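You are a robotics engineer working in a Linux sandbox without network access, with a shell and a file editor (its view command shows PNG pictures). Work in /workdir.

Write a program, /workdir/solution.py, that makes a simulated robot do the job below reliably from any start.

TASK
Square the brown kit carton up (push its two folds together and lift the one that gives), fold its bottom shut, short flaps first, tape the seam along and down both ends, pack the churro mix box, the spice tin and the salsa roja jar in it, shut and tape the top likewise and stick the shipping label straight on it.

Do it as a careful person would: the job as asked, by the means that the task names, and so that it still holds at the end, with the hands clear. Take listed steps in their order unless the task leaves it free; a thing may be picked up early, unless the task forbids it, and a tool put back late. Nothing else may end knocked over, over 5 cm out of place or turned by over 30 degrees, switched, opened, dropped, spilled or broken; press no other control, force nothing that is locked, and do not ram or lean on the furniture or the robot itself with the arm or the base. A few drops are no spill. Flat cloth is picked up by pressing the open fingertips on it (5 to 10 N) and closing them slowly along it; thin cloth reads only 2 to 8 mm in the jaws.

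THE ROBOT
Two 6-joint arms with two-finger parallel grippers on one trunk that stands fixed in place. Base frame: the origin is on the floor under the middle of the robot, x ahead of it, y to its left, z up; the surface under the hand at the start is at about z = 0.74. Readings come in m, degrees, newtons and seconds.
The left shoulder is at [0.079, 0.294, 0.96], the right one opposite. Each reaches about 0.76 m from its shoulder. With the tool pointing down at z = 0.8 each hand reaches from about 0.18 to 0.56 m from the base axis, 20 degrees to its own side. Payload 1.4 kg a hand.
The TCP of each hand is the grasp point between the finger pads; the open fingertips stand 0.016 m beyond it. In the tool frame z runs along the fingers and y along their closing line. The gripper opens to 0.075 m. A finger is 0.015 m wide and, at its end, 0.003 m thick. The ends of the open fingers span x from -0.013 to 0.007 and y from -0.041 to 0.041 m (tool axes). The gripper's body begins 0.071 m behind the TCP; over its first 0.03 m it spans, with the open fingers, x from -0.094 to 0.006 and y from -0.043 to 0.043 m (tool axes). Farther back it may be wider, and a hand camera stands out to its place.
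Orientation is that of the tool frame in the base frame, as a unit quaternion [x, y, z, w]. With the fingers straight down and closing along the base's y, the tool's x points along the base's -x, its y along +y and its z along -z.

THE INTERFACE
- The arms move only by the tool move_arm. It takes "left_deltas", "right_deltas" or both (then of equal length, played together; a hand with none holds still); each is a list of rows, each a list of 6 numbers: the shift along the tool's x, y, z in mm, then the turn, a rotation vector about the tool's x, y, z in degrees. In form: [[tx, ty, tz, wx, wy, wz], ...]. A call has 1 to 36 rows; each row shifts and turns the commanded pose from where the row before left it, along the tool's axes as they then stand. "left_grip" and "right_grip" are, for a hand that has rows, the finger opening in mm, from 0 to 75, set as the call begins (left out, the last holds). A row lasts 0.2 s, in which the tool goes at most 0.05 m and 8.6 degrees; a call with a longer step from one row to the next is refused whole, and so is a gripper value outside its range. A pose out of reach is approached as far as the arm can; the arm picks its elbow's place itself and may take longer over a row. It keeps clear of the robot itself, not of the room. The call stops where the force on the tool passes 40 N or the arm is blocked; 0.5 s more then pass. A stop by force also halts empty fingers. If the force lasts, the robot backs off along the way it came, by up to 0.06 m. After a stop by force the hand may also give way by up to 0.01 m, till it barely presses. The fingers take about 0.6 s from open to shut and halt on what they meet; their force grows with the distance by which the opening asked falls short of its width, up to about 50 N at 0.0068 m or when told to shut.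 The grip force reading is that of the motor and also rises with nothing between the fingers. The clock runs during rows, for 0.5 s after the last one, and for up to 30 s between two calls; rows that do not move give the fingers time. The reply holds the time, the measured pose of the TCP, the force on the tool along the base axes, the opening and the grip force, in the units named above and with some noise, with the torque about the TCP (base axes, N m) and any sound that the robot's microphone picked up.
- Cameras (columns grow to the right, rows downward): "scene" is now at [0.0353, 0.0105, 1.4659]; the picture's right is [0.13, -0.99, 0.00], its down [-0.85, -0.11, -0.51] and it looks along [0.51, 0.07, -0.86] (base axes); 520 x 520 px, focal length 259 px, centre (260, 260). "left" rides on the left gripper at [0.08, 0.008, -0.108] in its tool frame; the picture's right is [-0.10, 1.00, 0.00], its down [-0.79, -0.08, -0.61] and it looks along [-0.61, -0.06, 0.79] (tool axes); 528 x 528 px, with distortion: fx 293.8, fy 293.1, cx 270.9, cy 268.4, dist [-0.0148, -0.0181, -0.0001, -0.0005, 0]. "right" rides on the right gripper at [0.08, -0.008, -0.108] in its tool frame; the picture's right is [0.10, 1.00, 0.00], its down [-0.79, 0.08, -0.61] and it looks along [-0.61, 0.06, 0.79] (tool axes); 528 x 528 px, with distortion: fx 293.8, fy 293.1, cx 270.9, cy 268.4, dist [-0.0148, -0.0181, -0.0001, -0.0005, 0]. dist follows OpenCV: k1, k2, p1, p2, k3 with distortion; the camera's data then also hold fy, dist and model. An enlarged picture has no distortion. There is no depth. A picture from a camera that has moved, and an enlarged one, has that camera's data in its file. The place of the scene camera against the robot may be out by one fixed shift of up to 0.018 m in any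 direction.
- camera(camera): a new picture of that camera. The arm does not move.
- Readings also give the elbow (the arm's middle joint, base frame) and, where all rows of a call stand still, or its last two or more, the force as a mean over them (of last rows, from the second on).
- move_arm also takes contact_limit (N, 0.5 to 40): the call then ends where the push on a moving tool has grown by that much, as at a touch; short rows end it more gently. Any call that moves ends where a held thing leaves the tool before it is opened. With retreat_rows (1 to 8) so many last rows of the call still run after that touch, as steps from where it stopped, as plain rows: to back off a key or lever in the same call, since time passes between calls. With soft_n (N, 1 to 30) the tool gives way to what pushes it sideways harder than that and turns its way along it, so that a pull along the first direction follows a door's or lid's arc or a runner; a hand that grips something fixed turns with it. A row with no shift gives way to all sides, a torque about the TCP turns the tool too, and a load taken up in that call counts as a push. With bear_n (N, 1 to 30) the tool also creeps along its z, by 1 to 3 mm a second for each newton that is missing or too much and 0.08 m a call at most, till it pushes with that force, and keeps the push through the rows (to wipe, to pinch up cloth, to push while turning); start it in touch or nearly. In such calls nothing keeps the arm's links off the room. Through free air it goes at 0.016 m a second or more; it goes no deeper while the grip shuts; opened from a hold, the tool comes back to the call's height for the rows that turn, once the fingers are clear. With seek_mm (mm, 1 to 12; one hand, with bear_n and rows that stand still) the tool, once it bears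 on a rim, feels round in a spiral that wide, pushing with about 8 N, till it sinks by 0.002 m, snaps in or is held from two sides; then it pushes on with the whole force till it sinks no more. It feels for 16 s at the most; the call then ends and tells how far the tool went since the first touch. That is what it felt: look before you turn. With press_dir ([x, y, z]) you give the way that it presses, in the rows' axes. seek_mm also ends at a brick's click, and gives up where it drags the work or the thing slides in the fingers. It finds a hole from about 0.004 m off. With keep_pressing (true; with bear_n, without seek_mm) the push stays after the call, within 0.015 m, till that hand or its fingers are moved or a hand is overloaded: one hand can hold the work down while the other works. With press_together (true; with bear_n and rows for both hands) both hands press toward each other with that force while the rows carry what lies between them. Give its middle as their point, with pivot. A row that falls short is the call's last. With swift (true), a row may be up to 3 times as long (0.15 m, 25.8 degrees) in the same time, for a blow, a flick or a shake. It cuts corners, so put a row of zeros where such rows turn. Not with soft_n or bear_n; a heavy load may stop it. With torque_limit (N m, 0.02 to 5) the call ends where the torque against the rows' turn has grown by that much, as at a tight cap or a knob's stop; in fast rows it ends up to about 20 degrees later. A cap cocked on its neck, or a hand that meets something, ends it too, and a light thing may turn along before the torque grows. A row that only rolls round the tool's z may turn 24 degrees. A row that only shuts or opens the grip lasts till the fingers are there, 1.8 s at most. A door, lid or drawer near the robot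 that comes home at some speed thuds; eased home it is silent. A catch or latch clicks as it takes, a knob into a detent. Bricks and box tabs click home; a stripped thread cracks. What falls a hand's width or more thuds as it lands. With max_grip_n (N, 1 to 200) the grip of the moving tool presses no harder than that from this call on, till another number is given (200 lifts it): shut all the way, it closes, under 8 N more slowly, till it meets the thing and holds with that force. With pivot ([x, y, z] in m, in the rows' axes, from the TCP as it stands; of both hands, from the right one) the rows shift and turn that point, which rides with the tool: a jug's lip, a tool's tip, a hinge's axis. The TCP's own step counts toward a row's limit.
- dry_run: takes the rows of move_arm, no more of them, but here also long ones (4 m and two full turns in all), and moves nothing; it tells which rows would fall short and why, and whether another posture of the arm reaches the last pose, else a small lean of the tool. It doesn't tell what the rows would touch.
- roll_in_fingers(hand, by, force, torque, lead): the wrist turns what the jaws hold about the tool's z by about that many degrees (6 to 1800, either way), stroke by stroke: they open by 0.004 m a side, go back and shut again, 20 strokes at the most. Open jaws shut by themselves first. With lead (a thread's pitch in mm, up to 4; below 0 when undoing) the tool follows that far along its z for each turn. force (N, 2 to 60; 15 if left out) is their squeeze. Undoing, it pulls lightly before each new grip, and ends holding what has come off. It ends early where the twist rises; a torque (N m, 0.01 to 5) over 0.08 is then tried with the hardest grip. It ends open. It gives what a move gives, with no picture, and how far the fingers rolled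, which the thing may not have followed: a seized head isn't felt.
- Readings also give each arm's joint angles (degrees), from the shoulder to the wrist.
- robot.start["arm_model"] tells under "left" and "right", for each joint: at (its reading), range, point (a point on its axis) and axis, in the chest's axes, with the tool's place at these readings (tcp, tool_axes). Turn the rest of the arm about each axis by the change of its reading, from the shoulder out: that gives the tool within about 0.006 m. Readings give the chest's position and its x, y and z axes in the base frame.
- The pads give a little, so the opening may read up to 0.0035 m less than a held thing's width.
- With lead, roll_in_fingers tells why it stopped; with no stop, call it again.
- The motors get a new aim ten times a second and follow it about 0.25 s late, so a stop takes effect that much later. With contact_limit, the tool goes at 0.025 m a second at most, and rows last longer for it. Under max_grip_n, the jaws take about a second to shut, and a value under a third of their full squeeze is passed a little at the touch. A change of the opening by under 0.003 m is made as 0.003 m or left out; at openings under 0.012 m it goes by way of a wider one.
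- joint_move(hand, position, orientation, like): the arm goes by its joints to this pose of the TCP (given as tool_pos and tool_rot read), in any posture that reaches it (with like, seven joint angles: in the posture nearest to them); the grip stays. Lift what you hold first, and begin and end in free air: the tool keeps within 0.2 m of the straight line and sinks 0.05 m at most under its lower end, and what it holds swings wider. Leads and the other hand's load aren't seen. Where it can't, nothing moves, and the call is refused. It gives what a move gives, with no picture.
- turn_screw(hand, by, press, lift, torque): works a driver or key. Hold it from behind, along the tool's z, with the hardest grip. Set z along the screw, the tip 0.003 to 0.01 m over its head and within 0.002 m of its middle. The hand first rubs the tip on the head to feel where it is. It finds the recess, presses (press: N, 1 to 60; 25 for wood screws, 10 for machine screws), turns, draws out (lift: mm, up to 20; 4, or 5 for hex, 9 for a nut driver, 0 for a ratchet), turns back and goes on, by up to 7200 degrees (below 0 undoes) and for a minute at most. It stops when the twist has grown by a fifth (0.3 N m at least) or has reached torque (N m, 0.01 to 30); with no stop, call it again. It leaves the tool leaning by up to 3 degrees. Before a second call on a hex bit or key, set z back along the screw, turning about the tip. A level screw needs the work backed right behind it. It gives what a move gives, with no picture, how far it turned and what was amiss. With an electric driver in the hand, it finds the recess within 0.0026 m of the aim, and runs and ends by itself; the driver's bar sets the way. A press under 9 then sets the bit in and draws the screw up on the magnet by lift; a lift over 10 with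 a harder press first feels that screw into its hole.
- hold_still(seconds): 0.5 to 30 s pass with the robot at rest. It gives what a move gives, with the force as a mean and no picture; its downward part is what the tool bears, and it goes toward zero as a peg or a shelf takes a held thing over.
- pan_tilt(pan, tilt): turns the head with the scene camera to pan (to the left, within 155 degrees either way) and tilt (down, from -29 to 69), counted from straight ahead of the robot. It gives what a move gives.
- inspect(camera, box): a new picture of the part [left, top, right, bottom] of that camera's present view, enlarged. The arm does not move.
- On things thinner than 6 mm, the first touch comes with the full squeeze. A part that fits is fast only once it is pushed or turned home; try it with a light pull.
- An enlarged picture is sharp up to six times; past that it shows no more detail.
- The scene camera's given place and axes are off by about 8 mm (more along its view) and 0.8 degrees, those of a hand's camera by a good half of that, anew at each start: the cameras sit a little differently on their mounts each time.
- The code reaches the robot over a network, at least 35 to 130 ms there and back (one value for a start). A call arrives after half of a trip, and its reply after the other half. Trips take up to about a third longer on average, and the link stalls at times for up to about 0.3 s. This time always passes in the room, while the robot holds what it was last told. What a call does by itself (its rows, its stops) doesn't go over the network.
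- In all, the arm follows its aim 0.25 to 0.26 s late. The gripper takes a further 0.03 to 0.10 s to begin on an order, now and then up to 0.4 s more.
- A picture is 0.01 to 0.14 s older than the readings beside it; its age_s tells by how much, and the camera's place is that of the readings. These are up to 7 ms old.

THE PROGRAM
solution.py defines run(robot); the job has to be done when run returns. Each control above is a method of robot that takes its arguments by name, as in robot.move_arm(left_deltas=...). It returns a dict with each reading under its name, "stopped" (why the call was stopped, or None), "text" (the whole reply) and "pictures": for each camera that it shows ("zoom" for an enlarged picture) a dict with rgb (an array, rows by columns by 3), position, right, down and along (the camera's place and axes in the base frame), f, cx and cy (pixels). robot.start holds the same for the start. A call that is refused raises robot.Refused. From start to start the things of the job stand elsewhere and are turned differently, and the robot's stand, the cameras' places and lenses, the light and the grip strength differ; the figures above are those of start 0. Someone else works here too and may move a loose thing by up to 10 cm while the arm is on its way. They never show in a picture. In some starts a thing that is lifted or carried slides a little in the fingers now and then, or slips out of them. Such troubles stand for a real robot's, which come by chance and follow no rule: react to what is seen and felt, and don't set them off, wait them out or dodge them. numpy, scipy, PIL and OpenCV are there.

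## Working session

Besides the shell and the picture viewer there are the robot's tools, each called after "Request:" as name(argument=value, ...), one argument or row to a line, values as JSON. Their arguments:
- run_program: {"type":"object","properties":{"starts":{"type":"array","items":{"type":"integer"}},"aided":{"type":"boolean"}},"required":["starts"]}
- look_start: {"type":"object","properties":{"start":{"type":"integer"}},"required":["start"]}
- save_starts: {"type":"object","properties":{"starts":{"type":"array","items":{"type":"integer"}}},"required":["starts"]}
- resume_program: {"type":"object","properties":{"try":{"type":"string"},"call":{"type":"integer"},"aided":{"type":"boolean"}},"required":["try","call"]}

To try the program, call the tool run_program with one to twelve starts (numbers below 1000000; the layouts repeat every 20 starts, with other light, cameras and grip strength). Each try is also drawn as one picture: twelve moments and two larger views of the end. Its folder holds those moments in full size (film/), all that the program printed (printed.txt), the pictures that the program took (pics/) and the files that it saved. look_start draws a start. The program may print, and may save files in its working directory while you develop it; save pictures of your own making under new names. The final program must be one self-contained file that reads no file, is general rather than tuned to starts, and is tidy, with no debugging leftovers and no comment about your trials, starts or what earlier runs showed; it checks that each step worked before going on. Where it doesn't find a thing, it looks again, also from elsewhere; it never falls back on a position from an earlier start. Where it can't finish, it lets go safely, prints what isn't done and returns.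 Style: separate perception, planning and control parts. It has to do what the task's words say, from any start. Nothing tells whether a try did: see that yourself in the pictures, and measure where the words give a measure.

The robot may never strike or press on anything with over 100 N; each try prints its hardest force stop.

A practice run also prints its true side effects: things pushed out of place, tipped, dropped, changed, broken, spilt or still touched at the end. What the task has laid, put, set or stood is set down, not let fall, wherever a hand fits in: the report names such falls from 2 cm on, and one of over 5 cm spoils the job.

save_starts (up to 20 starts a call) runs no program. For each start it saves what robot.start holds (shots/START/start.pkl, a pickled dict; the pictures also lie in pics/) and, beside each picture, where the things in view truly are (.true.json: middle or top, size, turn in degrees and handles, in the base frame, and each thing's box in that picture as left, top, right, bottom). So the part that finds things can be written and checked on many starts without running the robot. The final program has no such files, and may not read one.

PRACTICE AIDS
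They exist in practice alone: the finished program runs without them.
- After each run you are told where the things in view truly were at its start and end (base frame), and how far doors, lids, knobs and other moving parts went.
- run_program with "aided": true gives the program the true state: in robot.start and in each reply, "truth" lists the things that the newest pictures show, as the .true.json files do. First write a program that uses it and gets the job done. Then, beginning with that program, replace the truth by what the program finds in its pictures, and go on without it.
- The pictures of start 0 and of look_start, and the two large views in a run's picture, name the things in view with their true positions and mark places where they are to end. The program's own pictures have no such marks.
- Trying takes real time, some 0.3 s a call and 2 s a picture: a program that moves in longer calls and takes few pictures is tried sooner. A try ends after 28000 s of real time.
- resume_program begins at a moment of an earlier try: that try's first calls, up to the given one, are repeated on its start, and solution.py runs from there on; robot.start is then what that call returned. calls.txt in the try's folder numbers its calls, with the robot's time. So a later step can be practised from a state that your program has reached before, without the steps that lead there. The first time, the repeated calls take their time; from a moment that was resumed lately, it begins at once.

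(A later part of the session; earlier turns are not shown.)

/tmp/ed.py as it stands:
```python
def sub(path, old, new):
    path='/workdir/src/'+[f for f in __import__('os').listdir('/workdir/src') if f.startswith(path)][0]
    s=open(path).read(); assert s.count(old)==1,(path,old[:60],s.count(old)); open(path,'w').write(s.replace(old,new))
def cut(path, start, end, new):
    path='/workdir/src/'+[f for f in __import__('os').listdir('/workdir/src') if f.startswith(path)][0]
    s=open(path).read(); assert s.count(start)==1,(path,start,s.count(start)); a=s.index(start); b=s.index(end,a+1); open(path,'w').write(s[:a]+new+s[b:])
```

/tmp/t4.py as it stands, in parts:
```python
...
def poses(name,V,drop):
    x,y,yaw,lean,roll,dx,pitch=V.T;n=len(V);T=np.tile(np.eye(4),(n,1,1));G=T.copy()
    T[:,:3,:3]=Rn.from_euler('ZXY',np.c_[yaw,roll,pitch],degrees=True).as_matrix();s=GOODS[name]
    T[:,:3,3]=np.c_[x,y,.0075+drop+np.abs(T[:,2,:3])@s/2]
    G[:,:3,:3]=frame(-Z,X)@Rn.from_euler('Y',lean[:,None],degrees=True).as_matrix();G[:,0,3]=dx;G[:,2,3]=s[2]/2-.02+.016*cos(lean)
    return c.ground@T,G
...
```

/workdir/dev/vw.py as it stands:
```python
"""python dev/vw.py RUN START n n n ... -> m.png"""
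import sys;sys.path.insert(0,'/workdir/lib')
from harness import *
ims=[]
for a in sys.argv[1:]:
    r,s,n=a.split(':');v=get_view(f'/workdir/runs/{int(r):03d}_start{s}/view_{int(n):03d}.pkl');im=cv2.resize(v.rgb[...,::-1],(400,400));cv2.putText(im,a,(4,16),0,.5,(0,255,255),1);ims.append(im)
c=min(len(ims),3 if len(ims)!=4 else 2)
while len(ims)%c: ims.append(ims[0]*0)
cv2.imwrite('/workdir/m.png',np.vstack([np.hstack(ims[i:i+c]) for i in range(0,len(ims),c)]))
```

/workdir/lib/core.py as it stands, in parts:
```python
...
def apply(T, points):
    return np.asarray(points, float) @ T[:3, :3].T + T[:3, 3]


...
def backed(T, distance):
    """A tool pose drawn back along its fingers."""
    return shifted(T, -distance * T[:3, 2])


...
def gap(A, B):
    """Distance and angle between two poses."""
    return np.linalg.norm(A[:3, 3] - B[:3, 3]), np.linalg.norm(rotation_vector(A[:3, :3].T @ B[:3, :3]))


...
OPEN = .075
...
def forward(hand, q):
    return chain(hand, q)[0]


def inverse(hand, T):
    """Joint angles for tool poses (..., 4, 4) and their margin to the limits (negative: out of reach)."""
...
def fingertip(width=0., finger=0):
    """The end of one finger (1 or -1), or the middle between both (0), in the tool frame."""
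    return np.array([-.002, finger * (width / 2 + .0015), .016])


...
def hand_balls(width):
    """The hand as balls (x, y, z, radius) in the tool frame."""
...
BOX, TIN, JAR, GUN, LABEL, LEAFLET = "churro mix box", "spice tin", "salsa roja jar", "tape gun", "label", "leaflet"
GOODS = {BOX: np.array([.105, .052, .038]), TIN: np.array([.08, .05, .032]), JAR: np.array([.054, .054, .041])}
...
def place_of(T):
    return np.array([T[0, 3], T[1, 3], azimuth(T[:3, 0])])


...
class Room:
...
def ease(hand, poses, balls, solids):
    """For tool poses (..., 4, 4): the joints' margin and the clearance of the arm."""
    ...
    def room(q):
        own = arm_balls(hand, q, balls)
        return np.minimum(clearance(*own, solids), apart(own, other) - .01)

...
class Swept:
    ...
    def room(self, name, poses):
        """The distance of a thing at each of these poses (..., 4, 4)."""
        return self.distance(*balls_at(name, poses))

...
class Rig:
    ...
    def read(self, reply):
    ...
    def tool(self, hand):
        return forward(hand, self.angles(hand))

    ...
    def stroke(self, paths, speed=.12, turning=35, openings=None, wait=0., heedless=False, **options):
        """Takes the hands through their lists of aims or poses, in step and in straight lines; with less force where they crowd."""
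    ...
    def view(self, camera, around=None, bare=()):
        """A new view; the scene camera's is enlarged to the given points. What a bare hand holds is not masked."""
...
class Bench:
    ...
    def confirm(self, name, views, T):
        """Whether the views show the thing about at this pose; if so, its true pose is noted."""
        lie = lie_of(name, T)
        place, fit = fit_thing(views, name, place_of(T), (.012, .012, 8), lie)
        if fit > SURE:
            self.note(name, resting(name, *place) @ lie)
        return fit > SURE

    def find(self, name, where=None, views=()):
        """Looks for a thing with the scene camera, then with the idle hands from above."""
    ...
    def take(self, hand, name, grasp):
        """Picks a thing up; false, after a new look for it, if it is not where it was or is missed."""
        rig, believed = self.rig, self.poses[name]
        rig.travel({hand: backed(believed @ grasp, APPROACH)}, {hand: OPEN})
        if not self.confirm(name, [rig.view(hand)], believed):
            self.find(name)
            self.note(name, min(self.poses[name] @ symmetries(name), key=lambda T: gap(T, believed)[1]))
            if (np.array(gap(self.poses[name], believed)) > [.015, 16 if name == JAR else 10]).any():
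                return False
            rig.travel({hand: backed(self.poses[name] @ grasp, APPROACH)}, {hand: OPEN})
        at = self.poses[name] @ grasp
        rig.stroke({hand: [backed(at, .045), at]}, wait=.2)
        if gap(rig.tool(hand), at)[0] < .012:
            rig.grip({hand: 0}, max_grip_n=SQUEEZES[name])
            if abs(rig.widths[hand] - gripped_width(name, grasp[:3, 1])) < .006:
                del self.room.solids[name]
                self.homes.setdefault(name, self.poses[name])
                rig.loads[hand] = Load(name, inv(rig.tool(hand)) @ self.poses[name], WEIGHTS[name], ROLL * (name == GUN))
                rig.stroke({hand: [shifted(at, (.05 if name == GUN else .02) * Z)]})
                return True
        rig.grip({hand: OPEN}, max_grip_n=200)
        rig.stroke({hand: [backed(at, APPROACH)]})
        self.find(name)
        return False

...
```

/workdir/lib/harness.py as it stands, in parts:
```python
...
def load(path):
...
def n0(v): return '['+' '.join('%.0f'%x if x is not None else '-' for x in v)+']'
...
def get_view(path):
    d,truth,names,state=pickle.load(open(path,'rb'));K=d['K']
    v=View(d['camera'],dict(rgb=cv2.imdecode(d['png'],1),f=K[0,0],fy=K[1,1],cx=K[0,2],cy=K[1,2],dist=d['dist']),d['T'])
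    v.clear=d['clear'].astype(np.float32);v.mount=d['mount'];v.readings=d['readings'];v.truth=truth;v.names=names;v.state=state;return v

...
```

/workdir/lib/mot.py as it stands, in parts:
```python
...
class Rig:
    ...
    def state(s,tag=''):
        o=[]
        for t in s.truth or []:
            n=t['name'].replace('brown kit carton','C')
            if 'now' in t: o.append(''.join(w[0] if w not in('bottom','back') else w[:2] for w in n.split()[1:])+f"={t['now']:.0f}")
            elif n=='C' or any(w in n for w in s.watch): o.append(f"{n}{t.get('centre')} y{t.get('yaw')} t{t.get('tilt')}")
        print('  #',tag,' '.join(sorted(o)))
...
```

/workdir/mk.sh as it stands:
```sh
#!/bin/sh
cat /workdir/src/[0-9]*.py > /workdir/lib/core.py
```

```bash
cd /workdir; cat tt; grep -n "^38[4-9]\|^39[0-9]" runs/063_start38/calls.txt | cut -c1-260; cat runs/063_start38/stops.txt | head -30 | cut -c1-400; cat lib/harness.py
```

```text
#!/bin/sh
# ./tt RUN START FROM TO : trace lines
awk -v a=$3 -v b=$4 '$1>=a && $1<=b' runs/$1_start$2/trace.txt | sed 's/stopped in row/ROW/; s/; the commanded.*//; s/shut_long_flaps/slf/; s/overbend_short_flaps/over/; s/fold_short_flaps/fsf/; s/\/stroke//' | cut -d' ' -f1,3- | cut -c1-${W:-165}
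384:384 721.8 s move_arm
385:385 723.6 s move_arm
386:386 723.8 s camera
387:387 725.5 s move_arm
388:388 725.7 s camera
389:389 725.9 s camera
390:390 726.7 s move_arm
391:391 728.0 s move_arm
392:392 729.9 s move_arm
393:393 730.0 s inspect
394:394 734.6 s move_arm
395:395 734.8 s camera
396:396 736.3 s move_arm
397:397 738.9 s move_arm
398:398 739.8 s move_arm
399:399 739.9 s inspect
172 move_arm {'left_deltas': [[-5.3, -12.9, -2.2, 2.4, -0.9, 0.2], [-4.6, -13.4, -1.7, 2.5, -0.7, 0.1]], 'right_deltas': [[-18.7, 5.1, -1.7, -1.1, -3.8, -1.1], [-19.1, 5.2, -1.5, -1.1, -3.9, -1.1]]} 
 clock: 378.0
left_tool_pos: [0.3463, -0.0723, 0.9531]
left_tool_rot: [0.676, 0.681, -0.214, 0.18]
left_contact_force: [0.0, 1.1, -0.3]
left_moment: [-0.03, 0.0, -0.02]
left_gripper_width: 0.0177
left_grasp_force: 0.0
left_joint angles: [47.4, 30.4, 0.0, 73.9, 52.3, 66.6, -37.3]
left_elbow: [0.164, 0.187, 1.1879]
right_tool_pos: [0.4663, -0.1745, 0.9659]
right_tool_rot: [0.138, 0.94, 0.246, 0.191]
right_contact_force: [0.2, -0.2, -0.1]
right_moment: [-0.01, 0.02, 0.01]
right_gripper_width: 0.0
right_grasp_force: 37.6
right_joint angles: [6.3, 15.4, 0.0, 97.0, 37.4, 68.9, 28.9]
right_elbow: [0.15, -0.29, 1.2139]
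left joints allow a turn about the tool's z of: [80.0, -160.0]
right joints allow a turn about the tool's z of: [90.0, -150.0]
chest position: [-0.0, 0.0, 0.9601]
chest axes: [[1.0, 0.0, 0.0], [0.0, 1.0, 0.0], [0.0, 0.0, 1.0]]
stopped in row 2 (left hand): the held thing left the tool; the commanded pose is now the measured one
207 move_arm {'left_deltas': [[-9.3, -14.8, -7.3, 2.9, -1.8, 0.3]], 'right_deltas': [[-21.1, 3.0, 1.5, -0.9, -4.1, -1.0]]} 
 clock: 430.3
left_tool_pos: [0.3603, -0.0724, 0.9549]
left_tool_rot: [0.686, 0.67, -0.223, 0.176]
left_contact_force: [-0.2, -0.4, 0.8]
left_moment: [-0.05, -0.02, 0.0]
left_gripper_width: 0.0179
"""dev harness: logging, checkpoints for resume"""
import os,re,sys,time,pickle,contextlib,traceback,glob
import numpy as np, cv2
from core import *
np.set_printoptions(precision=3,suppress=True,linewidth=200)
class Spy:
    def __init__(s,robot,n=0): s.r=robot;s.start=robot.start;s.Refused=robot.Refused;s.n=n;s.truth={};s.clock=0;s.see(robot.start)
    seen={}
    def odd(s,l):
        k=re.sub(r'[-\d.]+','',l)[:40];s.seen[k]=s.seen.get(k,0)+1
        if s.seen[k]<=2 or 'heard' in l: print(f'[{s.n}]  text:',l[:150])
    def see(s,rep):
        s.clock=rep.get('clock',s.clock)
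        t=rep.get('truth') or []
        if isinstance(t,dict): t=t.get('things',[])
        for x in t: s.truth[x['name']]=x
    def __getattr__(s,name):
        f=getattr(s.r,name)
        def call(**k):
            try: rep=f(**k)
            finally: s.n+=1
            s.see(rep)
            if rep.get('stopped'):
                print('  !stopped',name,rep['stopped'])
                with open('stops.txt','a') as g: print(s.n,name,{a:(np.round(b,1).tolist() if isinstance(b,list) else b) for a,b in k.items()},'\n',rep['text'],file=g)
            if name=='dry_run' and 'other arm' in rep['text']: print(f'[{s.n}]  crowded',[f.name for f in traceback.extract_stack()][-5:-3],re.findall(r'row \d+: [^;)]*',rep['text'])[:1])
            elif name in('move_arm','joint_move','hold_still'):
                for l in rep['text'].splitlines():
                    if 'heard' in l and 'rip' not in l or not re.match(r'\s*(left|right|clock|chest|head|heard|pic|scene|truth|stopped|time|$)',l,re.I): s.odd(l)
            return rep
        return call
SPY=None;DRY=False
def start_no():
    m=re.search(r'start(\d+)',os.getcwd());return int(m.group(1)) if m else -1
def say(*a): print(f'[{SPY.n} {SPY.clock:.0f}s]',*a)
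def save(job,tag):
    r=job.rig.robot;job.rig.robot=None
    pickle.dump((job,SPY.n,SPY.truth),open(f'ck_{tag}.pkl','wb'));job.rig.robot=r
def load(path):
    job,SPY.n,SPY.truth=pickle.load(open(path,'rb'));job.rig.robot=SPY
    if not hasattr(job.rig,'routes'): job.rig.routes={h:[] for h in HANDS}
    if not hasattr(job,'taped'): job.taped=0;job.labelled=False;job.rig.shares=dict.fromkeys(HANDS,1.)
    if DRY:
        m=SPY.r;m.job=job;Bench.belief=lambda b:b.carton and b.carton.faces();rig=job.rig;m.T={h:rig.tool(h) for h in HANDS};m.th.update(job.poses);m.w=dict(rig.widths)
        for h,l in rig.loads.items(): m.held[h]=l and (l.name,l.T)
        rig.calibration=Calibration();rig.commanded=dict(m.T);rig.read(m.reply());rig.scene=m.start['pictures']['scene']
    elif 'left_tool_pos' in SPY.start: job.rig.read(SPY.start)
    return job
def snap(job,p,r=.2,tag=''):
    v=job.rig.view('scene',CORNERS*r*[1,1,.5]+p);cv2.imwrite(f'snap_{SPY.n:03d}{tag}.png',v.rgb[...,::-1]);return v
def tr(name,*keys):
    t=SPY.truth.get(name)
    return t and [t.get(k) for k in keys or ('centre','yaw','tilt')]
def flaps(end):
    return [SPY.truth.get(f'brown kit carton {w} {end} flap',{}).get('now') for w in WALLS]
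def corner():
    for k,t in SPY.truth.items():
        if 'left wall' in k: return t['now']
        if 'back wall' in k: return 180-t['now']
def main(robot,body):
    global SPY
    SPY=Spy(robot)
    with open('log.txt','w',buffering=1) as f, contextlib.redirect_stdout(f):
        try: body(SPY)
        except Exception: traceback.print_exc(limit=-4,file=f)
        say('end')
TRACE=None
def n0(v): return '['+' '.join('%.0f'%x if x is not None else '-' for x in v)+']'
def trace(job):
    """logs every move to trace.txt"""
    global TRACE,JOB
    JOB=job;keep_views()
    TRACE=open('trace.txt','a',buffering=1);send=Rig.send
    def logged(rig,commands,*a,**k):
        names=[f.name for f in traceback.extract_stack()[:-1] if f.name not in('send','logged','main','run','<module>')][-3:]
        before=dict(rig.commanded)
        try: send(rig,commands,*a,**k)
        except Stopped as e:
            if not DRY and 'left the tool' not in str(e):
                pickle.dump((before,commands,rig.reply|{'pictures':0}),open(f'stop_{SPY.n}.pkl','wb'));rig.view('scene')
                for h in commands: rig.view(h)
            raise
        finally:
            G=job.carton.ground[:3,:3] if job.carton else np.eye(3);t=''
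            for h in [h for h in HANDS if h in commands or rig.aims[h].force.any()]:
                A=rig.aims[h];t+=f" {h[0].upper()}{'' if rig.shares[h]==1 else '*%.2f'%rig.shares[h]} lag{n0((apply(rig.tool(h),A.at)-apply(A.T,A.at))@G*1e3)} F{n0(np.array(rig.reply[h+'_contact_force'])@G)} w{rig.widths[h]*1e3:.0f}"
            c=tr('brown kit carton');end='top' if job.carton and job.carton.stance==ON_BOTTOM else 'bottom'
            snd=' '.join(re.findall(r'[^.\n]*(?:heard|ound:|microphone)[^.\n]*',rig.reply['text']))
            if c: t+=f" | {n0(np.array(c[0])*1e3)} {c[1]:.0f} {c[2]} c{corner() or 0:.0f} {n0(flaps(end))}"
            print(f"{SPY.n} {SPY.clock:.0f}s {'/'.join(names)}{t} {snd} {rig.reply['stopped'] or ''}",file=TRACE)
            if 'lay_label' in names and LEFT in commands and not DRY and 'shift' not in names and 'rest' not in names:
                print('   label',tr('shipping label','centre','yaw','tilt'),'tip',n0(apply(rig.tool(LEFT),fingertip())*1e3),file=TRACE)
                rig.view(LEFT);rig.view('scene',apply(rig.tool(LEFT),CORNERS*.1))
    Rig.send=logged
def hsnap(job,hand,tag='h'): cv2.imwrite(f'snap_{SPY.n+1:03d}{tag}.png',job.rig.view(hand).rgb[...,::-1])
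def true_carton(job):
    t=tr('brown kit carton')
    if not t: return job.carton
    c=job.carton;yaw=c.place[2]+wrap(t[1]-c.place[2],180);p=np.array(t[0])[:2]
    n=heading(yaw+90)[:2];p=p+.077*n*np.sign((c.place[:2]-p)@n);return c.but(place=(p[0],p[1],yaw))
def true_gun(job):
    """corrects the load pose by the truth (gun not flat)"""
    rig=job.rig;g=SPY.truth['red tape gun'];T=rig.tool(RIGHT)@rig.loads[RIGHT].T;h,c=apply(inv(T),[g['handles'][0],g['centre']])
    a=unit([.094,.017,0]);b=unit(c-h);ax=np.cross(a,b);D=pose(h,turn(np.degrees(ax)));say('gun error',n0(h*1e3),n0(np.degrees(ax)));rig.loads[RIGHT].T=rig.loads[RIGHT].T@D
def look_at(hand,target,facing,solids,other,dist=(.45,.65)):
    r=np.random.default_rng(0);S=unit(r.normal(0,1,(20000,3)));S=S[(S@facing<-.25)&(S[:,2]<-.1)&(S[:,0]<.35)]
    P=np.array([placed(frame(s,unit(r.normal(0,1,3)))@frame(unit([-.7,0,.79]),X).T,EYE,target-r.uniform(*dist)*s) for s in S]);m=merit(hand,P[:,None],hand_balls(OPEN),solids,.03);P,S=P[m>.5],S[m>.5]
    d=apart(arm_balls(hand,inverse(hand,P)[0],hand_balls(OPEN)),other);k=np.argmax(np.minimum(d,.05)*20-.5*np.abs(S@facing+.65));say('look',S[k],d[k]);return P[k]
def hzoom(job,hand,p,r):
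    rig=job.rig
    if not hasattr(rig,'hv') or hand not in rig.hv: rig.hv={hand:rig.view(hand)}
    v=rig.hv[hand];v.readings=dict(rig.readings);v.T=rig.calibration.camera_pose(v);uv=v.project(np.array([p]))[0];d=np.linalg.norm(p-v.T[:3,3]);k=int(293*r/d);uv=np.clip(uv,k,527-k)
    pic=rig.robot.inspect(camera=hand,box=[int(uv[0]-k),int(uv[1]-k),int(uv[0]+k),int(uv[1]+k)])['pictures']['zoom'];cv2.imwrite(f'snap_{SPY.n:03d}h.png',pic['rgb'][...,::-1])
def watch(job):
    """logs the roller's steps"""
    for name in ('bear','sight'):
        def wrapd(r,*a,f=getattr(Roller,name),name=name,**k):
            out=f(r,*a,**k);rig=r.rig;c=r.carton;G=rig.tool(RIGHT)@rig.loads[RIGHT].T;g=SPY.truth.get('red tape gun');t=''
            if g:
                tc=true_carton(job);h,m=np.array(g['handles'][0]),np.array(g['centre']);d=m-apply(G,[.094,.017,0]);t=n0(apply(inv(tc.lid),apply(G,ROLLER)+d+(d-(h-G[:3,3]))*1.4)*1e3)+' box'+n0((tc.place-c.place)*[1e3,1e3,1])
            say(name,n0(np.multiply(a,[1e3,1,1][:len(a)])),'%.0f'%(1e3*(out or 0)),'RIP'*rig.heard('rip'),'at',n0(apply(inv(c.lid),apply(G,ROLLER)+r.error(G))*1e3),'true',t,'F',n0(rig.exerted(RIGHT)@c.lid[:3,:3]),'e',n0(r.error(G)@c.lid[:3,:3]*1e3));return out
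        setattr(Roller,name,wrapd)
def ends(job):
    rig=job.rig;c=job.carton
    for h in HANDS:
        rig.travel({h:look_at(h,apply(c.lid,[-END*SIDE[h],0,-.02]),-SIDE[h]*c.lid[:3,0],job.room.without(),rig.body(OTHER[h]),(.25,.4))},{h:OPEN});hsnap(job,h,h[0]);job.rest(h)
    snap(job,c.lid[:3,3])

def keep_views():
    """saves each view with its pose and the truth, for offline vision work"""
    view=Rig.view
    def logged(rig,*a,**k):
        v=view(rig,*a,**k)
        if not DRY: pickle.dump((dict(camera=v.camera,T=v.T,K=v.K,dist=v.dist,mount=v.mount,readings=v.readings,clear=v.clear.astype(bool),png=cv2.imencode('.png',v.rgb)[1]),SPY.truth,
            [f.name for f in traceback.extract_stack()[:-1]][-4:],JOB and (JOB.carton,JOB.poses)),open(f'view_{SPY.n:03d}.pkl','wb'))
        return v
    Rig.view=logged
JOB=None
def get_view(path):
    d,truth,names,state=pickle.load(open(path,'rb'));K=d['K']
    v=View(d['camera'],dict(rgb=cv2.imdecode(d['png'],1),f=K[0,0],fy=K[1,1],cx=K[0,2],cy=K[1,2],dist=d['dist']),d['T'])
    v.clear=d['clear'].astype(np.float32);v.mount=d['mount'];v.readings=d['readings'];v.truth=truth;v.names=names;v.state=state;return v

TN={BOX:BOX,TIN:TIN,JAR:JAR,GUN:'red tape gun',LABEL:'shipping label'}
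def true_place(job):
    """true place of the carton in the program's convention, and its tilt"""
    t=tr('brown kit carton')
    if not t: return None
    if t[0][2]<.76: return np.array([*t[0][:2],t[1]])
    if job.carton.stance==LYING: return np.array([*t[0][:2],job.carton.place[2]+wrap(t[1]-job.carton.place[2],180)])
    return true_carton(job).place
def spy_on(job):
    """logs failures, sightings and picks"""
    def wrap_(cls,name,after):
        f=getattr(cls,name)
        def g(s,*a,**k):
            out=f(s,*a,**k);after(s,out,*a);return out
        setattr(cls,name,g)
    def sighted(b,out,*a):
        c,fit=out;t=true_place(b);who=[f.name for f in traceback.extract_stack()[:-2] if f.name not in('g','attempt','see_carton','main','body','run','<module>','h')][-2:]
        say(' see','/'.join(who),'%.2f'%fit,c.stance[:9],n0(c.place*[1e3,1e3,1]),'c%.0f'%c.corner,n0([*c.short,*c.long]),'err',t is not None and n0((c.place-t)*[1e3,1e3,1]),'c%.0f'%(corner() or 0),n0(flaps('top' if c.stance==ON_BOTTOM else 'bottom')))
    def confirmed(b,out,name,*a):
        t=SPY.truth.get(TN[name]);p=place_of(b.poses[name]) if name in b.poses else np.zeros(3)
        say(' confirm',name[:5],out,n0(p*[1e3,1e3,1]),t and n0([*((p[:2]-(t['handles'][0] if name==GUN else t['centre'])[:2])*1e3),wrap(p[2]-t['yaw'],180)*(name!=JAR)]))
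    wrap_(Job,'label_on_carton',lambda b,o:say(' label at',o is not None and n0(o*[1e3,1e3,1]),tr('shipping label','centre','yaw','tilt')));wrap_(Bench,'sight_carton',sighted);wrap_(Bench,'confirm',confirmed);wrap_(Bench,'find',lambda b,o,n,*a:confirmed(b,'found',n))
    init=Failure.__init__
    def failed(e,*a):
        init(e,*a);who=[f.name for f in traceback.extract_stack()[:-1] if f.name not in('g','attempt','main','body','run','<module>','send','logged')][-4:]
        if who[-1]!='find_route': say('FAIL','/'.join(who),str(a[0])[:110])
    Failure.__init__=failed
def whole(robot,resume=None,first=0,last=99):
    Bench.belief=lambda b:b.carton and b.carton.faces()
    b=load(resume) if resume else Job(robot)
    trace(b);watch(b);spy_on(b)
    if DRY: robot.r.job=b
    try:
        for k,step in list(enumerate(b.steps()))[first:last]:
            b.attempt(*step[1:]);say('DONE',k,step[0]);save(b,str(k))
            if k in(3,8,9) and not DRY: snap(b,b.carton.lid[:3,3],.16)
    except Failure: traceback.print_exc(limit=-3,file=sys.stdout)
    if last==99:
        b.let_go()
        if GUN in b.homes: b.return_gun()
        b.let_go()
        if b.carton.stance==ON_BOTTOM and not DRY: ends(b)
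    return b
```

```bash
cd /workdir; grep -A24 "^387 " runs/063_start38/stops.txt | cut -c1-600; cat > /tmp/d38c.py <<'E'
import sys;sys.path.insert(0,'/workdir/lib')
from harness import *
job,_,_=pickle.load(open('runs/063_start38/ck_4.pkl','rb'))
before,commands,rep=pickle.load(open('runs/063_start38/stop_387.pkl','rb'))
rig=job.rig
for T in [before[LEFT]]+commands[LEFT]:
    q=inverse(LEFT,T)[0]+rig.calibration.offsets[LEFT];U=forward(LEFT,q);print(n0(U[:3,3]*1e3),U[:3,2].round(2),U[:3,0].round(2),'tips z',[round(apply(U,fingertip(OPEN,f))[2],4) for f in (-1,1)])
rig.read(rep);U=rig.tool(LEFT);print('now',n0(U[:3,3]*1e3),U[:3,2].round(2))
v=get_view('runs/063_start38/view_386.pkl');print(v.truth[BOX]);print(place_of(v.state[1][BOX]))
for n,T in v.state[1].items(): print(n,place_of(T))
print(rig.calibration.offsets)
E
python /tmp/d38c.py; python dev/vw.py 63:38:386 63:38:388 63:38:389
```

```text
387 move_arm {'left_deltas': [[0.2, -12.9, 11.8, -0.1, -0.0, -0.4], [0.3, -12.9, 11.7, -0.1, -0.0, -0.4], [-0.3, -0.9, 22.4, 0.0, 0.0, -0.0], [-0.3, -0.9, 22.4, 0.0, 0.0, -0.0], [0.0, 0.0, 0.0, 0.0, -0.0, -0.0]]} 
 clock: 725.5
left_tool_pos: [0.3635, 0.2305, 0.7855]
left_tool_rot: [-0.48, 0.874, 0.049, 0.046]
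left_contact_force: [0.8, 0.0, 0.5]
left_moment: [-0.01, -0.05, 0.0]
left_gripper_width: 0.075
left_grasp_force: 0.0
left_joint angles: [9.6, 26.2, 0.0, 119.1, 34.0, 97.7, 67.1]
left_elbow: [0.1947, 0.277, 1.1971]
right_tool_pos: [0.2168, -0.5247, 1.0358]
right_tool_rot: [0.47, 0.878, -0.042, 0.08]
right_contact_force: [0.8, -0.8, 0.6]
right_moment: [0.0, 0.01, -0.01]
right_gripper_width: 0.0699
right_grasp_force: 0.0
right_joint angles: [-55.2, 1.9, 0.0, 89.0, 78.9, 90.1, 1.1]
right_elbow: [0.076, -0.324, 1.2241]
left joints allow a turn about the tool's z of: [200.0, -50.0]
chest position: [-0.0, 0.0, 0.9601]
chest axes: [[1.0, 0.0, 0.0], [0.0, 1.0, 0.0], [0.0, 0.0, 1.0]]
stops so far: 1, the hardest at 40 N
stopped in row 5 (left hand): the force on the tool passed its limit at 40 N (the readings are from after the stop); the commanded pose is now the measured one
429 move_arm {'left_deltas': [[7.9, 4.5, -36.1, 0.4, 0.1, 0.1], [5.5, 3.4, -41.3, -0.0, 0.0, -0.0], [3.2, -1.8, -42.6, 0.0, 0.0, 0.0], [0.8, -7.1, -43.1, 0.0, 0.0, 0.0], [-1.6, -12.5, -42.7, 0.0, 0.0, 0.0], [-19.6, 26.5, -4.6, -1.6, 2.5, -3.5], [-25.1, 23.7, -4.9, -2.1, 2.1, -3.6], [-30.1, 19.9, -5.2, -2.5, 1.6, -3.7], [-34.5, 15.1, -5.6, -2.9, 1.1, -3.8], [-38.1, 9.4, -6.0, -3.1, 0.5, -3.9], [-40.7, 3.1, -6.6, -3.2, -0.1, -4.0], [-42.1, -3.7, -7.2, -3.2, -0.7, -4.2]]} 
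 clock: 790.9
[353 235 843] [ 0.08  0.13 -0.99] [-0.5  -0.85 -0.16] tips z [np.float64(0.8275), np.float64(0.8275)]
[364 229 831] [ 0.08  0.14 -0.99] [-0.5  -0.85 -0.16] tips z [np.float64(0.8151), np.float64(0.8151)]
[375 223 818] [ 0.08  0.14 -0.99] [-0.49 -0.86 -0.16] tips z [np.float64(0.8028), np.float64(0.8028)]
[377 226 796] [ 0.08  0.14 -0.99] [-0.49 -0.86 -0.16] tips z [np.float64(0.7805), np.float64(0.7805)]
[378 229 774] [ 0.08  0.14 -0.99] [-0.49 -0.86 -0.16] tips z [np.float64(0.7583), np.float64(0.7583)]
[378 229 774] [ 0.08  0.14 -0.99] [-0.49 -0.86 -0.16] tips z [np.float64(0.7583), np.float64(0.7583)]
now [377 224 785] [ 0.08  0.12 -0.99]
{'name': 'churro mix box', 'centre': [0.357, 0.211, 0.759], 'size': [0.105, 0.052, 0.038], 'yaw': -119.0, 'tilt': 0, 'foot_top_z': [0.74, 0.778]}
[   0.346    0.223 -120.591]
churro mix box [   0.346    0.223 -120.591]
spice tin [  0.445   0.181 -57.794]
salsa roja jar [ 0.486  0.26  -2.054]
tape gun [ 0.362 -0.703 31.098]
label [  0.624   0.018 -71.154]
{'left': array([ 0.62 ,  0.169, -0.292, -2.434,  0.084,  3.034]), 'right': array([ 0.452,  0.695,  0.419,  0.926,  0.148, -1.053])}
```

View /workdir/m.png

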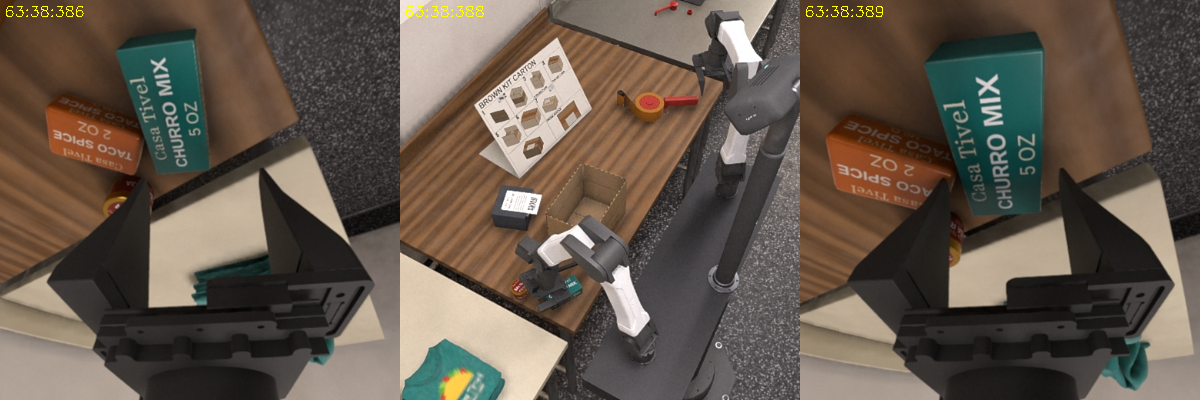

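```bash
cd /workdir; cat > /tmp/e7.py <<'E'
exec(open('/tmp/ed.py').read())
sub('70','''        if not self.confirm(name, [rig.view(hand)], believed):
            self.find(name)
''','''        views = [rig.view(hand)]
        neighbours = [other for other in GOODS if other != name and other in self.room.solids and gap(self.poses[other], believed)[0] < .13]
        for other in neighbours:
            self.confirm(other, views, self.poses[other])
        if not self.confirm(name, views, believed):
            self.find(name)
''')
sub('70','''        at = self.poses[name] @ grasp
        rig.stroke({hand: [backed(at, .045), at]}, wait=.2)
''','''        at = self.poses[name] @ grasp
        if ease(hand, at[None], hand_balls(OPEN), sum((self.room.solids[other] for other in neighbours), []))[1] < -.001:
            return False
        rig.stroke({hand: [backed(at, .045), at]}, wait=.2)
''')
E
python /tmp/e7.py; ./mk.sh; W=200 ./tt 063 38 484 535; grep -n "FAIL\|DONE" runs/063_start32/log.txt | cut -c1-140
```

```text
484 over/travel/drive L lag[2 1 2] F[-6 -4 -2] w0 R lag[-0 -0 0] F[-1 -1 -0] w0 | [482 -90 792] -75 90 c87 [-1 27 1 27]  
486 over/drive L lag[0 2 3] F[-6 -3 0] w0 R lag[2 -2 -2] F[3 4 3] w0 | [482 -90 792] -75 90 c87 [-1 44 1 50]  
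487 over/drive L lag[4 3 4] F[2 0 4] w0 R lag[-0 -2 3] F[0 -1 7] w0 | [482 -90 792] -75 90 c87 [-1 68 1 77]  
488 over/drive L lag[7 4 -3] F[3 1 2] w0 R lag[-3 -2 5] F[-3 -2 7] w0 | [482 -90 792] -75 90 c87 [-2 88 0 104]  
489 over/drive L lag[-1 3 -6] F[5 1 1] w0 R lag[-8 2 19] F[-7 -3 11] w0 | [482 -90 792] -75 90 c87 [-4 92 0 135]  
490 over/drive L lag[5 5 5] F[8 1 4] w0 R lag[-17 11 33] F[-8 -2 18] w0 | [483 -90 792] -75 90 c87 [-8 103 0 153]  
491 over/drive L lag[4 5 4] F[8 1 7] w0 R lag[-16 12 33] F[-11 -3 16] w0 | [483 -90 792] -75 90 c87 [-9 104 0 153]  
493 over/drive L lag[0 1 -2] F[-6 -5 -3] w0 R lag[-2 -1 -3] F[0 -1 -2] w0 | [485 -90 792] -76 90 c88 [-1 62 0 92]  
494 relax/drive L lag[0 -0 1] F[-1 -0 -1] w0 R lag[-0 -0 -1] F[0 3 2] w0 | [485 -90 792] -76 90 c88 [-1 62 0 92]  
495 rest/travel/drive L lag[1 2 -1] F[-1 2 1] w0 R lag[1 -1 -0] F[1 1 2] w0 | [485 -90 792] -76 90 c88 [-1 62 0 92]  
497 over/travel/drive L lag[0 -3 2] F[-1 0 1] w0 R lag[-3 -0 2] F[-0 -3 -1] w0 | [485 -90 792] -76 90 c88 [-1 62 0 92]  
499 over/drive L lag[2 -1 -1] F[-5 -3 -2] w0 R lag[-4 2 1] F[1 4 1] w0 | [485 -90 792] -76 90 c88 [-1 62 0 92]  
500 over/drive L lag[-5 -1 -11] F[-6 -4 0] w0 R lag[-1 1 -3] F[0 -0 5] w0 | [485 -90 792] -76 90 c88 [-1 76 0 93]  
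501 over/drive L lag[-3 1 -7] F[5 3 2] w0 R lag[-3 8 12] F[-3 1 8] w0 | [485 -90 792] -76 90 c88 [-5 79 0 115]  
502 over/drive L lag[-8 1 -7] F[3 1 2] w0 R lag[-8 17 23] F[-6 -2 13] w0 | [485 -90 792] -76 90 c88 [-9 87 0 146]  
503 over/drive L lag[4 2 7] F[6 1 5] w0 R lag[-16 26 37] F[-9 -5 16] w0 | [486 -90 792] -77 90 c88 [-13 98 0 154]  
504 over/drive L lag[3 2 7] F[-0 -4 6] w0 R lag[-14 27 36] F[-9 -3 16] w0 | [486 -90 792] -77 90 c88 [-14 100 0 154]  
506 over/drive L lag[1 -2 -4] F[-5 -4 -2] w0 R lag[-1 1 -1] F[-0 0 -3] w0 | [488 -90 792] -78 90 c88 [-1 62 0 92]  
507 relax/drive L lag[1 0 2] F[5 4 1] w0 R lag[1 2 3] F[-0 -2 -0] w0 | [488 -90 792] -78 90 c88 [-1 62 0 92]  
508 rest/travel/drive L lag[2 -0 -3] F[-1 2 2] w0 R lag[-1 3 1] F[-0 1 -0] w0 | [488 -90 792] -78 90 c88 [-1 62 0 92]  
510 over/travel/drive L lag[-1 -1 1] F[-4 -4 -2] w0 R lag[-0 -1 0] F[0 -2 -1] w0 | [488 -90 792] -78 90 c88 [-1 62 0 92]  
512 over/drive L lag[3 2 -3] F[6 5 0] w0 R lag[-4 2 0] F[0 2 1] w0 | [488 -90 792] -78 90 c88 [-1 62 0 92]  
513 over/drive L lag[-6 -1 -12] F[4 3 2] w0 R lag[-2 0 -3] F[1 3 4] w0 | [488 -90 792] -78 90 c88 [-1 76 0 95]  
514 over/drive L lag[-3 0 -6] F[-1 -2 1] w0 R lag[-4 7 12] F[-1 1 9] w0 | [488 -90 792] -78 90 c88 [-4 80 0 114]  
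515 over/drive L lag[-9 -0 -6] F[3 0 2] w0 R lag[-8 16 23] F[-5 0 13] w0 | [488 -90 792] -78 90 c88 [-8 87 0 147]  
516 over/drive L lag[2 4 7] F[6 2 6] w0 R lag[-16 26 36] F[-9 -2 17] w0 | [491 -90 792] -79 90 c88 [-13 99 0 154]  
517 over/drive L lag[2 4 7] F[6 2 6] w0 R lag[-11 25 29] F[-8 -1 11] w0 | [491 -90 792] -79 90 c88 [-16 120 0 154]  
519 over/drive L lag[-1 -1 1] F[-5 -4 -2] w0 R lag[-0 -0 -2] F[-0 -2 -1] w0 | [491 -90 792] -79 90 c88 [-5 74 0 92]  
520 relax/drive L lag[-1 1 0] F[6 4 2] w0 R lag[-1 -0 0] F[0 -2 -0] w0 | [491 -90 792] -79 90 c88 [-5 74 0 92]  
521 rest/travel/drive L lag[-1 -2 -0] F[3 -2 -2] w0 R lag[2 3 -0] F[1 1 1] w0 | [491 -90 792] -79 90 c88 [-5 74 0 92]  
523 over/travel/drive L lag[-1 -1 -0] F[-3 -2 -1] w0 R lag[-2 -1 1] F[-1 -6 -2] w0 | [491 -90 792] -79 90 c88 [-5 74 0 92]  
525 over/drive L lag[4 -1 -3] F[7 6 1] w0 R lag[-3 1 -0] F[1 1 1] w0 | [491 -90 792] -79 90 c88 [-5 74 0 92]  
526 over/drive L lag[-4 -2 -12] F[-4 -4 -0] w0 R lag[0 -1 -6] F[1 -0 1] w0 | [491 -90 792] -79 90 c88 [-5 80 0 95]  
527 over/drive L lag[-2 -0 -6] F[6 5 1] w0 R lag[-2 -1 0] F[-1 1 2] w0 | [491 -90 792] -79 90 c88 [-5 98 0 115]  
528 over/drive L lag[-2 -0 -3] F[5 2 2] w0 R lag[-4 -1 5] F[-3 -1 4] w0 | [491 -90 792] -79 90 c88 [-6 119 0 137]  
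529 over/drive L lag[6 0 8] F[6 2 4] w0 R lag[-7 -1 11] F[-4 -6 7] w0 | [491 -90 792] -79 90 c88 [-5 141 0 154]  
530 over/drive L lag[5 -0 7] F[6 -1 4] w0 R lag[-6 -1 11] F[-7 -2 6] w0 | [491 -90 792] -79 90 c88 [-5 141 0 154]  
532 over/drive L lag[-1 -2 -2] F[-7 -6 -3] w0 R lag[-2 1 -0] F[-1 -2 -2] w0 | [491 -89 792] -79 90 c88 [-5 85 0 92]  
534 rest/travel/drive L lag[-1 1 -1] F[-3 4 3] w0 R lag[4 1 1] F[1 1 0] w0 | [491 -89 792] -79 90 c88 [-5 85 0 92]  
7:[24 44s] DONE 0 finding the things
18:[75 167s] DONE 1 squaring the carton
21:[85 193s] DONE 2 standing it bottom up
31:[126 277s] FAIL whole/seal/fold_short_flaps/overbend_short_flaps the short flaps do not give
34:[141 305s] FAIL whole/seal/fold_short_flaps/overbend_short_flaps the short flaps do not give
64:[254 489s] DONE 3 shutting and taping its bottom
71:[278 546s] DONE 4 turning it over
77:[302 589s] DONE 5 packing the churro mix box
81:[317 618s] DONE 6 packing the spice tin
85:[332 644s] DONE 7 packing the salsa roja jar
91:[366 706s] FAIL whole/seal/fold_short_flaps/overbend_short_flaps the short flaps do not give
94:[381 731s] FAIL whole/seal/fold_short_flaps/overbend_short_flaps the short flaps do not give
128:[500 909s] DONE 8 shutting and taping its top
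138:[559 1023s] DONE 9 sticking the label on
141:[572 1043s] DONE 10 putting the tape gun back
```

```bash
cd /workdir; for d in runs/063_start* runs/061_start* runs/059_start*; do echo "$d: $(grep -E 'square_up/square |roll_up/lead|fold_short_flaps/crease|overbend_short_flaps/expect|do not give|DONE [38] ' $d/log.txt | sed -E 's/.*do not give/FAIL/; s/.*DONE ([0-9]).*/|\1|/; s/.*see ([a-z_]+)\/([a-z_]{2}).* (c[0-9]+) \[[^]]*\] err.* (c[0-9]+) .*/\2:\3,\4/' | tr '\n' ' ' | cut -c1-230)"; done
```

```text
runs/063_start10: sq:c90,c89 le:c92,c87 cr:c94,c86 cr:c93,c87 ex:c93,c87 |3| le:c88,c87 cr:c87,c87 cr:c88,c87 ex:c88,c87 |8| 
runs/063_start13: sq:c89,c89 le:c91,c87 cr:c94,c86 cr:c93,c87 ex:c91,c87 |3| le:c88,c87 cr:c88,c87 cr:c87,c87 ex:c87,c87 |8| 
runs/063_start20: sq:c91,c89 le:c92,c87 cr:c94,c87 cr:c93,c87 ex:c103,c87 |3| le:c89,c87 cr:c88,c87 cr:c88,c87 ex:c86,c87 |8| 
runs/063_start23: sq:c90,c90 
runs/063_start24: sq:c89,c89 le:c91,c87 cr:c89,c88 cr:c92,c88 ex:c91,c88 |3| le:c88,c87 cr:c87,c87 cr:c87,c87 ex:c87,c87 |8| 
runs/063_start31: sq:c90,c89 le:c92,c87 cr:c94,c85 cr:c94,c86 ex:c93,c86 
runs/063_start32: sq:c101,c90 le:c93,c86 cr:c92,c88 cr:c92,c88 ex:c90,c88 FAIL ex:c90,c90 FAIL ex:c90,c90 |3| le:c89,c88 cr:c88,c88 cr:c88,c88 ex:c88,c88 FAIL ex:c88,c88 FAIL ex:c88,c88 |8| 
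runs/063_start35: sq:c90,c90 le:c90,c87 cr:c92,c87 cr:c92,c88 ex:c91,c88 |3| le:c88,c87 cr:c86,c87 cr:c87,c87 ex:c87,c87 |8| 
runs/063_start38: sq:c90,c90 le:c95,c88 le:c91,c88 cr:c92,c87 cr:c92,c87 ex:c94,c87 |3| le:c88,c87 cr:c87,c87 cr:c87,c87 ex:c88,c87 FAIL ex:c87,c88 FAIL ex:c87,c88 FAIL ex:c87,c88 |8| 
runs/063_start39: sq:c90,c89 le:c91,c87 cr:c93,c87 cr:c92,c88 ex:c91,c88 |3| le:c89,c89 cr:c89,c89 cr:c89,c89 ex:c89,c89 |8| 
runs/063_start5: sq:c91,c90 le:c87,c86 le:c94,c86 cr:c93,c88 cr:c91,c89 ex:c90,c89 |3| le:c89,c89 cr:c89,c89 cr:c89,c89 ex:c87,c89 
runs/063_start6: sq:c90,c89 le:c95,c85 le:c94,c85 cr:c93,c86 cr:c92,c88 ex:c95,c88 |3| le:c88,c87 cr:c87,c87 cr:c87,c87 ex:c88,c87 |8| 
runs/061_start17: 
runs/061_start2: 
runs/061_start31: 
runs/061_start4: 
runs/061_start7: 
runs/059_start10: sq:c90,c89 le:c92,c85 cr:c95,c85 cr:c94,c86 ex:c93,c86 |3| le:c88,c87 cr:c86,c87 cr:c87,c87 ex:c88,c87 
runs/059_start13: sq:c89,c89 le:c93,c86 cr:c95,c85 cr:c93,c87 ex:c92,c87 |3| le:c88,c87 cr:c88,c87 cr:c88,c87 ex:c87,c87 FAIL ex:c87,c88 |8| 
runs/059_start14: sq:c91,c89 le:c94,c86 cr:c92,c87 cr:c92,c87 ex:c92,c87 |3| le:c88,c87 cr:c86,c87 cr:c87,c87 ex:c85,c87 FAIL ex:c86,c87 FAIL ex:c86,c87 |8| 
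runs/059_start16: sq:c90,c89 le:c93,c86 cr:c93,c87 cr:c92,c88 ex:c92,c87 |3| le:c88,c87 cr:c87,c87 cr:c88,c87 ex:c87,c87 |8| 
runs/059_start20: sq:c75,c89 [60 120s] FAIL _run_code/whole/square_up/square the carton does not stay square le:c90,c86 le:c94,c86 cr:c94,c86 cr:c93,c87 ex:c92,c87 |3| le:c89,c88 
runs/059_start23: 
runs/059_start27: sq:c90,c89 le:c90,c88 cr:c90,c88 cr:c91,c88 ex:c90,c88 |3| le:c89,c88 cr:c87,c88 cr:c87,c88 ex:c88,c88 |8| 
runs/059_start31: sq:c90,c89 le:c95,c85 cr:c94,c86 cr:c93,c87 ex:c93,c87 
runs/059_start5: sq:c90,c90 le:c92,c86 cr:c92,c87 cr:c91,c89 ex:c91,c89 |3| le:c88,c87 cr:c87,c87 cr:c87,c87 ex:c88,c87 |8| 
runs/059_start6: sq:c90,c89 le:c93,c88 le:c92,c88 cr:c92,c88 cr:c91,c88 ex:c95,c88 
runs/059_start8: sq:c90,c89 le:c92,c87 [108 201s] FAIL seal/fold_short_flaps/crease/expect_carton the carton is not where it was cr:c116,c86 [120 221s] FAIL whole/seal/fold_short_flaps/crease the carton went askew under a short flap cr:c93,c87 ex:
runs/059_start9: sq:c89,c89 le:c90,c88 cr:c91,c87 cr:c91,c88 ex:c90,c88 FAIL ex:c91,c88 |3| le:c88,c87 cr:c86,c87 cr:c87,c87 ex:c87,c87 |8| 
```

```bash
cd /workdir; W=150 ./tt 063 32 116 156 | grep " over/drive"; echo;  W=150 ./tt 063 32 356 396 | grep " over/drive"; for r in "059 13" "059 14" "059 9"; do set -- $r; n=$(grep -m1 "do not give" runs/$1_start$2/log.txt | sed -E 's/\[([0-9]+) .*/\1/'); echo $r; W=150 ./tt $1 $2 $((n-8)) $n | grep " over/drive"; done
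```

```text
117 over/drive L lag[-3 0 -0] F[-3 0 2] w0 R lag[5 1 1] F[1 -2 2] w0 | [301 -119 866] -66 90 c88 [-0 52 1 54]  
119 over/drive L lag[-1 0 -1] F[-3 -1 2] w0 R lag[3 2 2] F[1 -0 4] w0 | [302 -119 866] -66 90 c88 [-0 81 1 81]  
120 over/drive L lag[6 2 9] F[3 -1 8] w0 R lag[1 2 -1] F[-2 1 4] w0 | [302 -119 866] -66 90 c88 [-0 108 1 91]  
121 over/drive L lag[14 4 22] F[6 -1 13] w0 R lag[3 1 -1] F[-3 -0 4] w0 | [304 -121 866] -67 90 c90 [-0 132 2 95]  
122 over/drive L lag[31 12 37] F[7 -2 16] w0 R lag[6 6 4] F[-3 3 5] w0 | [311 -125 866] -66 90 c92 [-0 153 1 100]  
123 over/drive L lag[31 12 36] F[7 -2 16] w0 R lag[6 5 4] F[-5 -0 6] w0 | [311 -125 866] -66 90 c92 [-0 153 1 100]  
126 over/drive L lag[0 1 2] F[-4 -3 -2] w0 R lag[-1 -0 -1] F[-1 -3 -2] w0 | [307 -126 866] -65 90 c90 [-0 92 -2 59]  
132 over/drive L lag[2 1 -2] F[-4 -1 -1] w0 R lag[-4 0 -3] F[1 -0 -1] w0 | [307 -126 866] -65 90 c90 [-0 92 -2 59]  
134 over/drive L lag[1 1 -4] F[-1 1 3] w0 R lag[1 -4 -8] F[1 3 2] w0 | [307 -126 866] -65 90 c89 [-0 93 -2 85]  
135 over/drive L lag[7 3 8] F[-2 -3 3] w0 R lag[0 -2 -2] F[-1 -1 2] w0 | [308 -126 866] -65 90 c89 [-0 109 -1 92]  
136 over/drive L lag[15 5 23] F[8 0 11] w0 R lag[4 0 -1] F[-2 0 2] w0 | [310 -127 867] -65 90 c90 [-0 134 -0 95]  
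137 over/drive L lag[31 10 37] F[7 -2 15] w0 R lag[5 3 5] F[-6 -1 5] w0 | [315 -130 866] -64 90 c92 [-0 153 -0 100]  
138 over/drive L lag[29 10 36] F[7 -2 15] w0 R lag[5 4 5] F[-6 -1 5] w0 | [316 -129 866] -64 90 c92 [-0 153 -0 100]  
141 over/drive L lag[1 -1 3] F[-3 0 -2] w0 R lag[-2 2 -0] F[-0 -4 -3] w0 | [313 -132 866] -63 90 c90 [-0 93 -1 60]  
147 over/drive L lag[1 0 -1] F[-7 -2 -3] w0 R lag[-4 -4 -4] F[1 2 1] w0 | [313 -132 866] -63 90 c90 [-0 93 -1 60]  
149 over/drive L lag[1 1 -3] F[-1 0 5] w0 R lag[1 -5 -8] F[1 3 2] w0 | [313 -132 866] -63 90 c90 [-0 93 -1 84]  
150 over/drive L lag[5 1 -2] F[5 0 2] w0 R lag[-0 -4 -2] F[-3 -3 1] w0 | [314 -132 866] -63 90 c89 [-0 110 -2 105]  
151 over/drive L lag[7 1 1] F[6 0 2] w0 R lag[2 -4 0] F[-1 3 3] w0 | [313 -132 866] -63 90 c89 [-0 132 -2 122]  
152 over/drive L lag[2 -1 2] F[8 1 3] w0 R lag[-2 -1 7] F[-3 2 6] w0 | [313 -130 866] -63 90 c88 [-0 152 -2 153]  
153 over/drive L lag[2 -1 2] F[4 -0 3] w0 R lag[-2 -1 6] F[-6 -4 4] w0 | [314 -130 866] -63 90 c88 [-0 151 -2 153]  
156 over/drive L lag[-3 -0 3] F[-5 -2 -4] w0 R lag[0 -1 1] F[-1 -4 -3] w0 | [315 -129 866] -63 90 c88 [-0 93 -2 92]  

356 over/drive L lag[-3 -1 3] F[-4 -5 2] w0 R lag[4 -3 4] F[3 0 4] w0 | [464 -46 792] -94 90 c88 [0 51 -1 46]  
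358 over/drive L lag[1 0 3] F[0 -1 4] w0 R lag[-0 -3 -1] F[2 -4 4] w0 | [464 -46 792] -94 90 c88 [0 83 -1 73]  
360 over/drive L lag[5 1 4] F[3 1 5] w0 R lag[-3 -2 0] F[-4 -0 2] w0 | [464 -46 792] -94 90 c88 [0 102 -1 92]  
361 over/drive L lag[10 5 17] F[4 -3 10] w0 R lag[1 -1 -2] F[-3 -2 3] w0 | [464 -46 792] -94 90 c88 [-2 130 -1 97]  
362 over/drive L lag[22 16 29] F[9 -3 14] w0 R lag[-5 0 7] F[-6 3 4] w0 | [465 -46 792] -94 90 c88 [-7 141 -1 107]  
363 over/drive L lag[21 18 28] F[9 -2 14] w0 R lag[-5 -0 7] F[-7 0 7] w0 | [465 -46 792] -94 90 c88 [-7 141 -1 109]  
366 over/drive L lag[-1 1 -3] F[-2 -6 -2] w0 R lag[1 -0 -2] F[-0 -1 -1] w0 | [465 -46 792] -94 90 c88 [-2 85 -1 65]  
372 over/drive L lag[2 0 -2] F[-0 -1 -1] w0 R lag[-4 0 -1] F[-2 3 1] w0 | [465 -46 792] -94 90 c88 [-2 85 -1 65]  
374 over/drive L lag[-0 0 -4] F[-1 -1 3] w0 R lag[2 -3 -5] F[3 -3 0] w0 | [465 -46 792] -94 90 c88 [-2 88 -1 80]  
375 over/drive L lag[3 4 4] F[3 2 4] w0 R lag[-0 -1 -1] F[0 -3 2] w0 | [465 -46 792] -94 90 c88 [-2 105 -1 93]  
376 over/drive L lag[10 10 16] F[6 1 9] w0 R lag[1 -0 -1] F[-1 0 2] w0 | [465 -46 792] -94 90 c88 [-5 129 -1 100]  
377 over/drive L lag[22 19 28] F[8 -5 12] w0 R lag[-5 -0 8] F[-6 2 7] w0 | [465 -46 792] -94 90 c88 [-9 141 -1 109]  
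378 over/drive L lag[21 19 27] F[6 -6 12] w0 R lag[-4 -0 7] F[-6 -0 8] w0 | [465 -46 792] -94 90 c88 [-9 141 -1 110]  
381 over/drive L lag[-0 2 -3] F[-0 -2 -1] w0 R lag[-1 -1 -2] F[-0 -1 -2] w0 | [466 -46 792] -94 90 c88 [-1 85 -1 66]  
387 over/drive L lag[2 0 1] F[-1 -2 0] w0 R lag[-4 -1 0] F[1 1 1] w0 | [466 -46 792] -94 90 c88 [-1 85 -1 66]  
389 over/drive L lag[-2 -1 -4] F[0 0 2] w0 R lag[3 -1 -6] F[1 -2 1] w0 | [466 -46 792] -94 90 c88 [-1 89 -1 79]  
391 over/drive L lag[1 -0 1] F[-1 -6 3] w0 R lag[1 -0 -2] F[2 -3 2] w0 | [466 -46 792] -94 90 c88 [-2 106 -1 97]  
392 over/drive L lag[5 -1 4] F[4 2 3] w0 R lag[0 -0 1] F[-3 0 2] w0 | [466 -46 792] -94 90 c88 [-2 127 -1 118]  
393 over/drive L lag[1 -2 4] F[5 0 6] w0 R lag[-9 1 10] F[-6 1 6] w0 | [466 -46 792] -94 90 c88 [-2 141 -1 151]  
394 over/drive L lag[1 -3 4] F[4 -2 6] w0 R lag[-8 -0 9] F[-6 -1 8] w0 | [466 -46 792] -94 90 c88 [-2 141 -1 151]  
059 13
059 14
059 9
```

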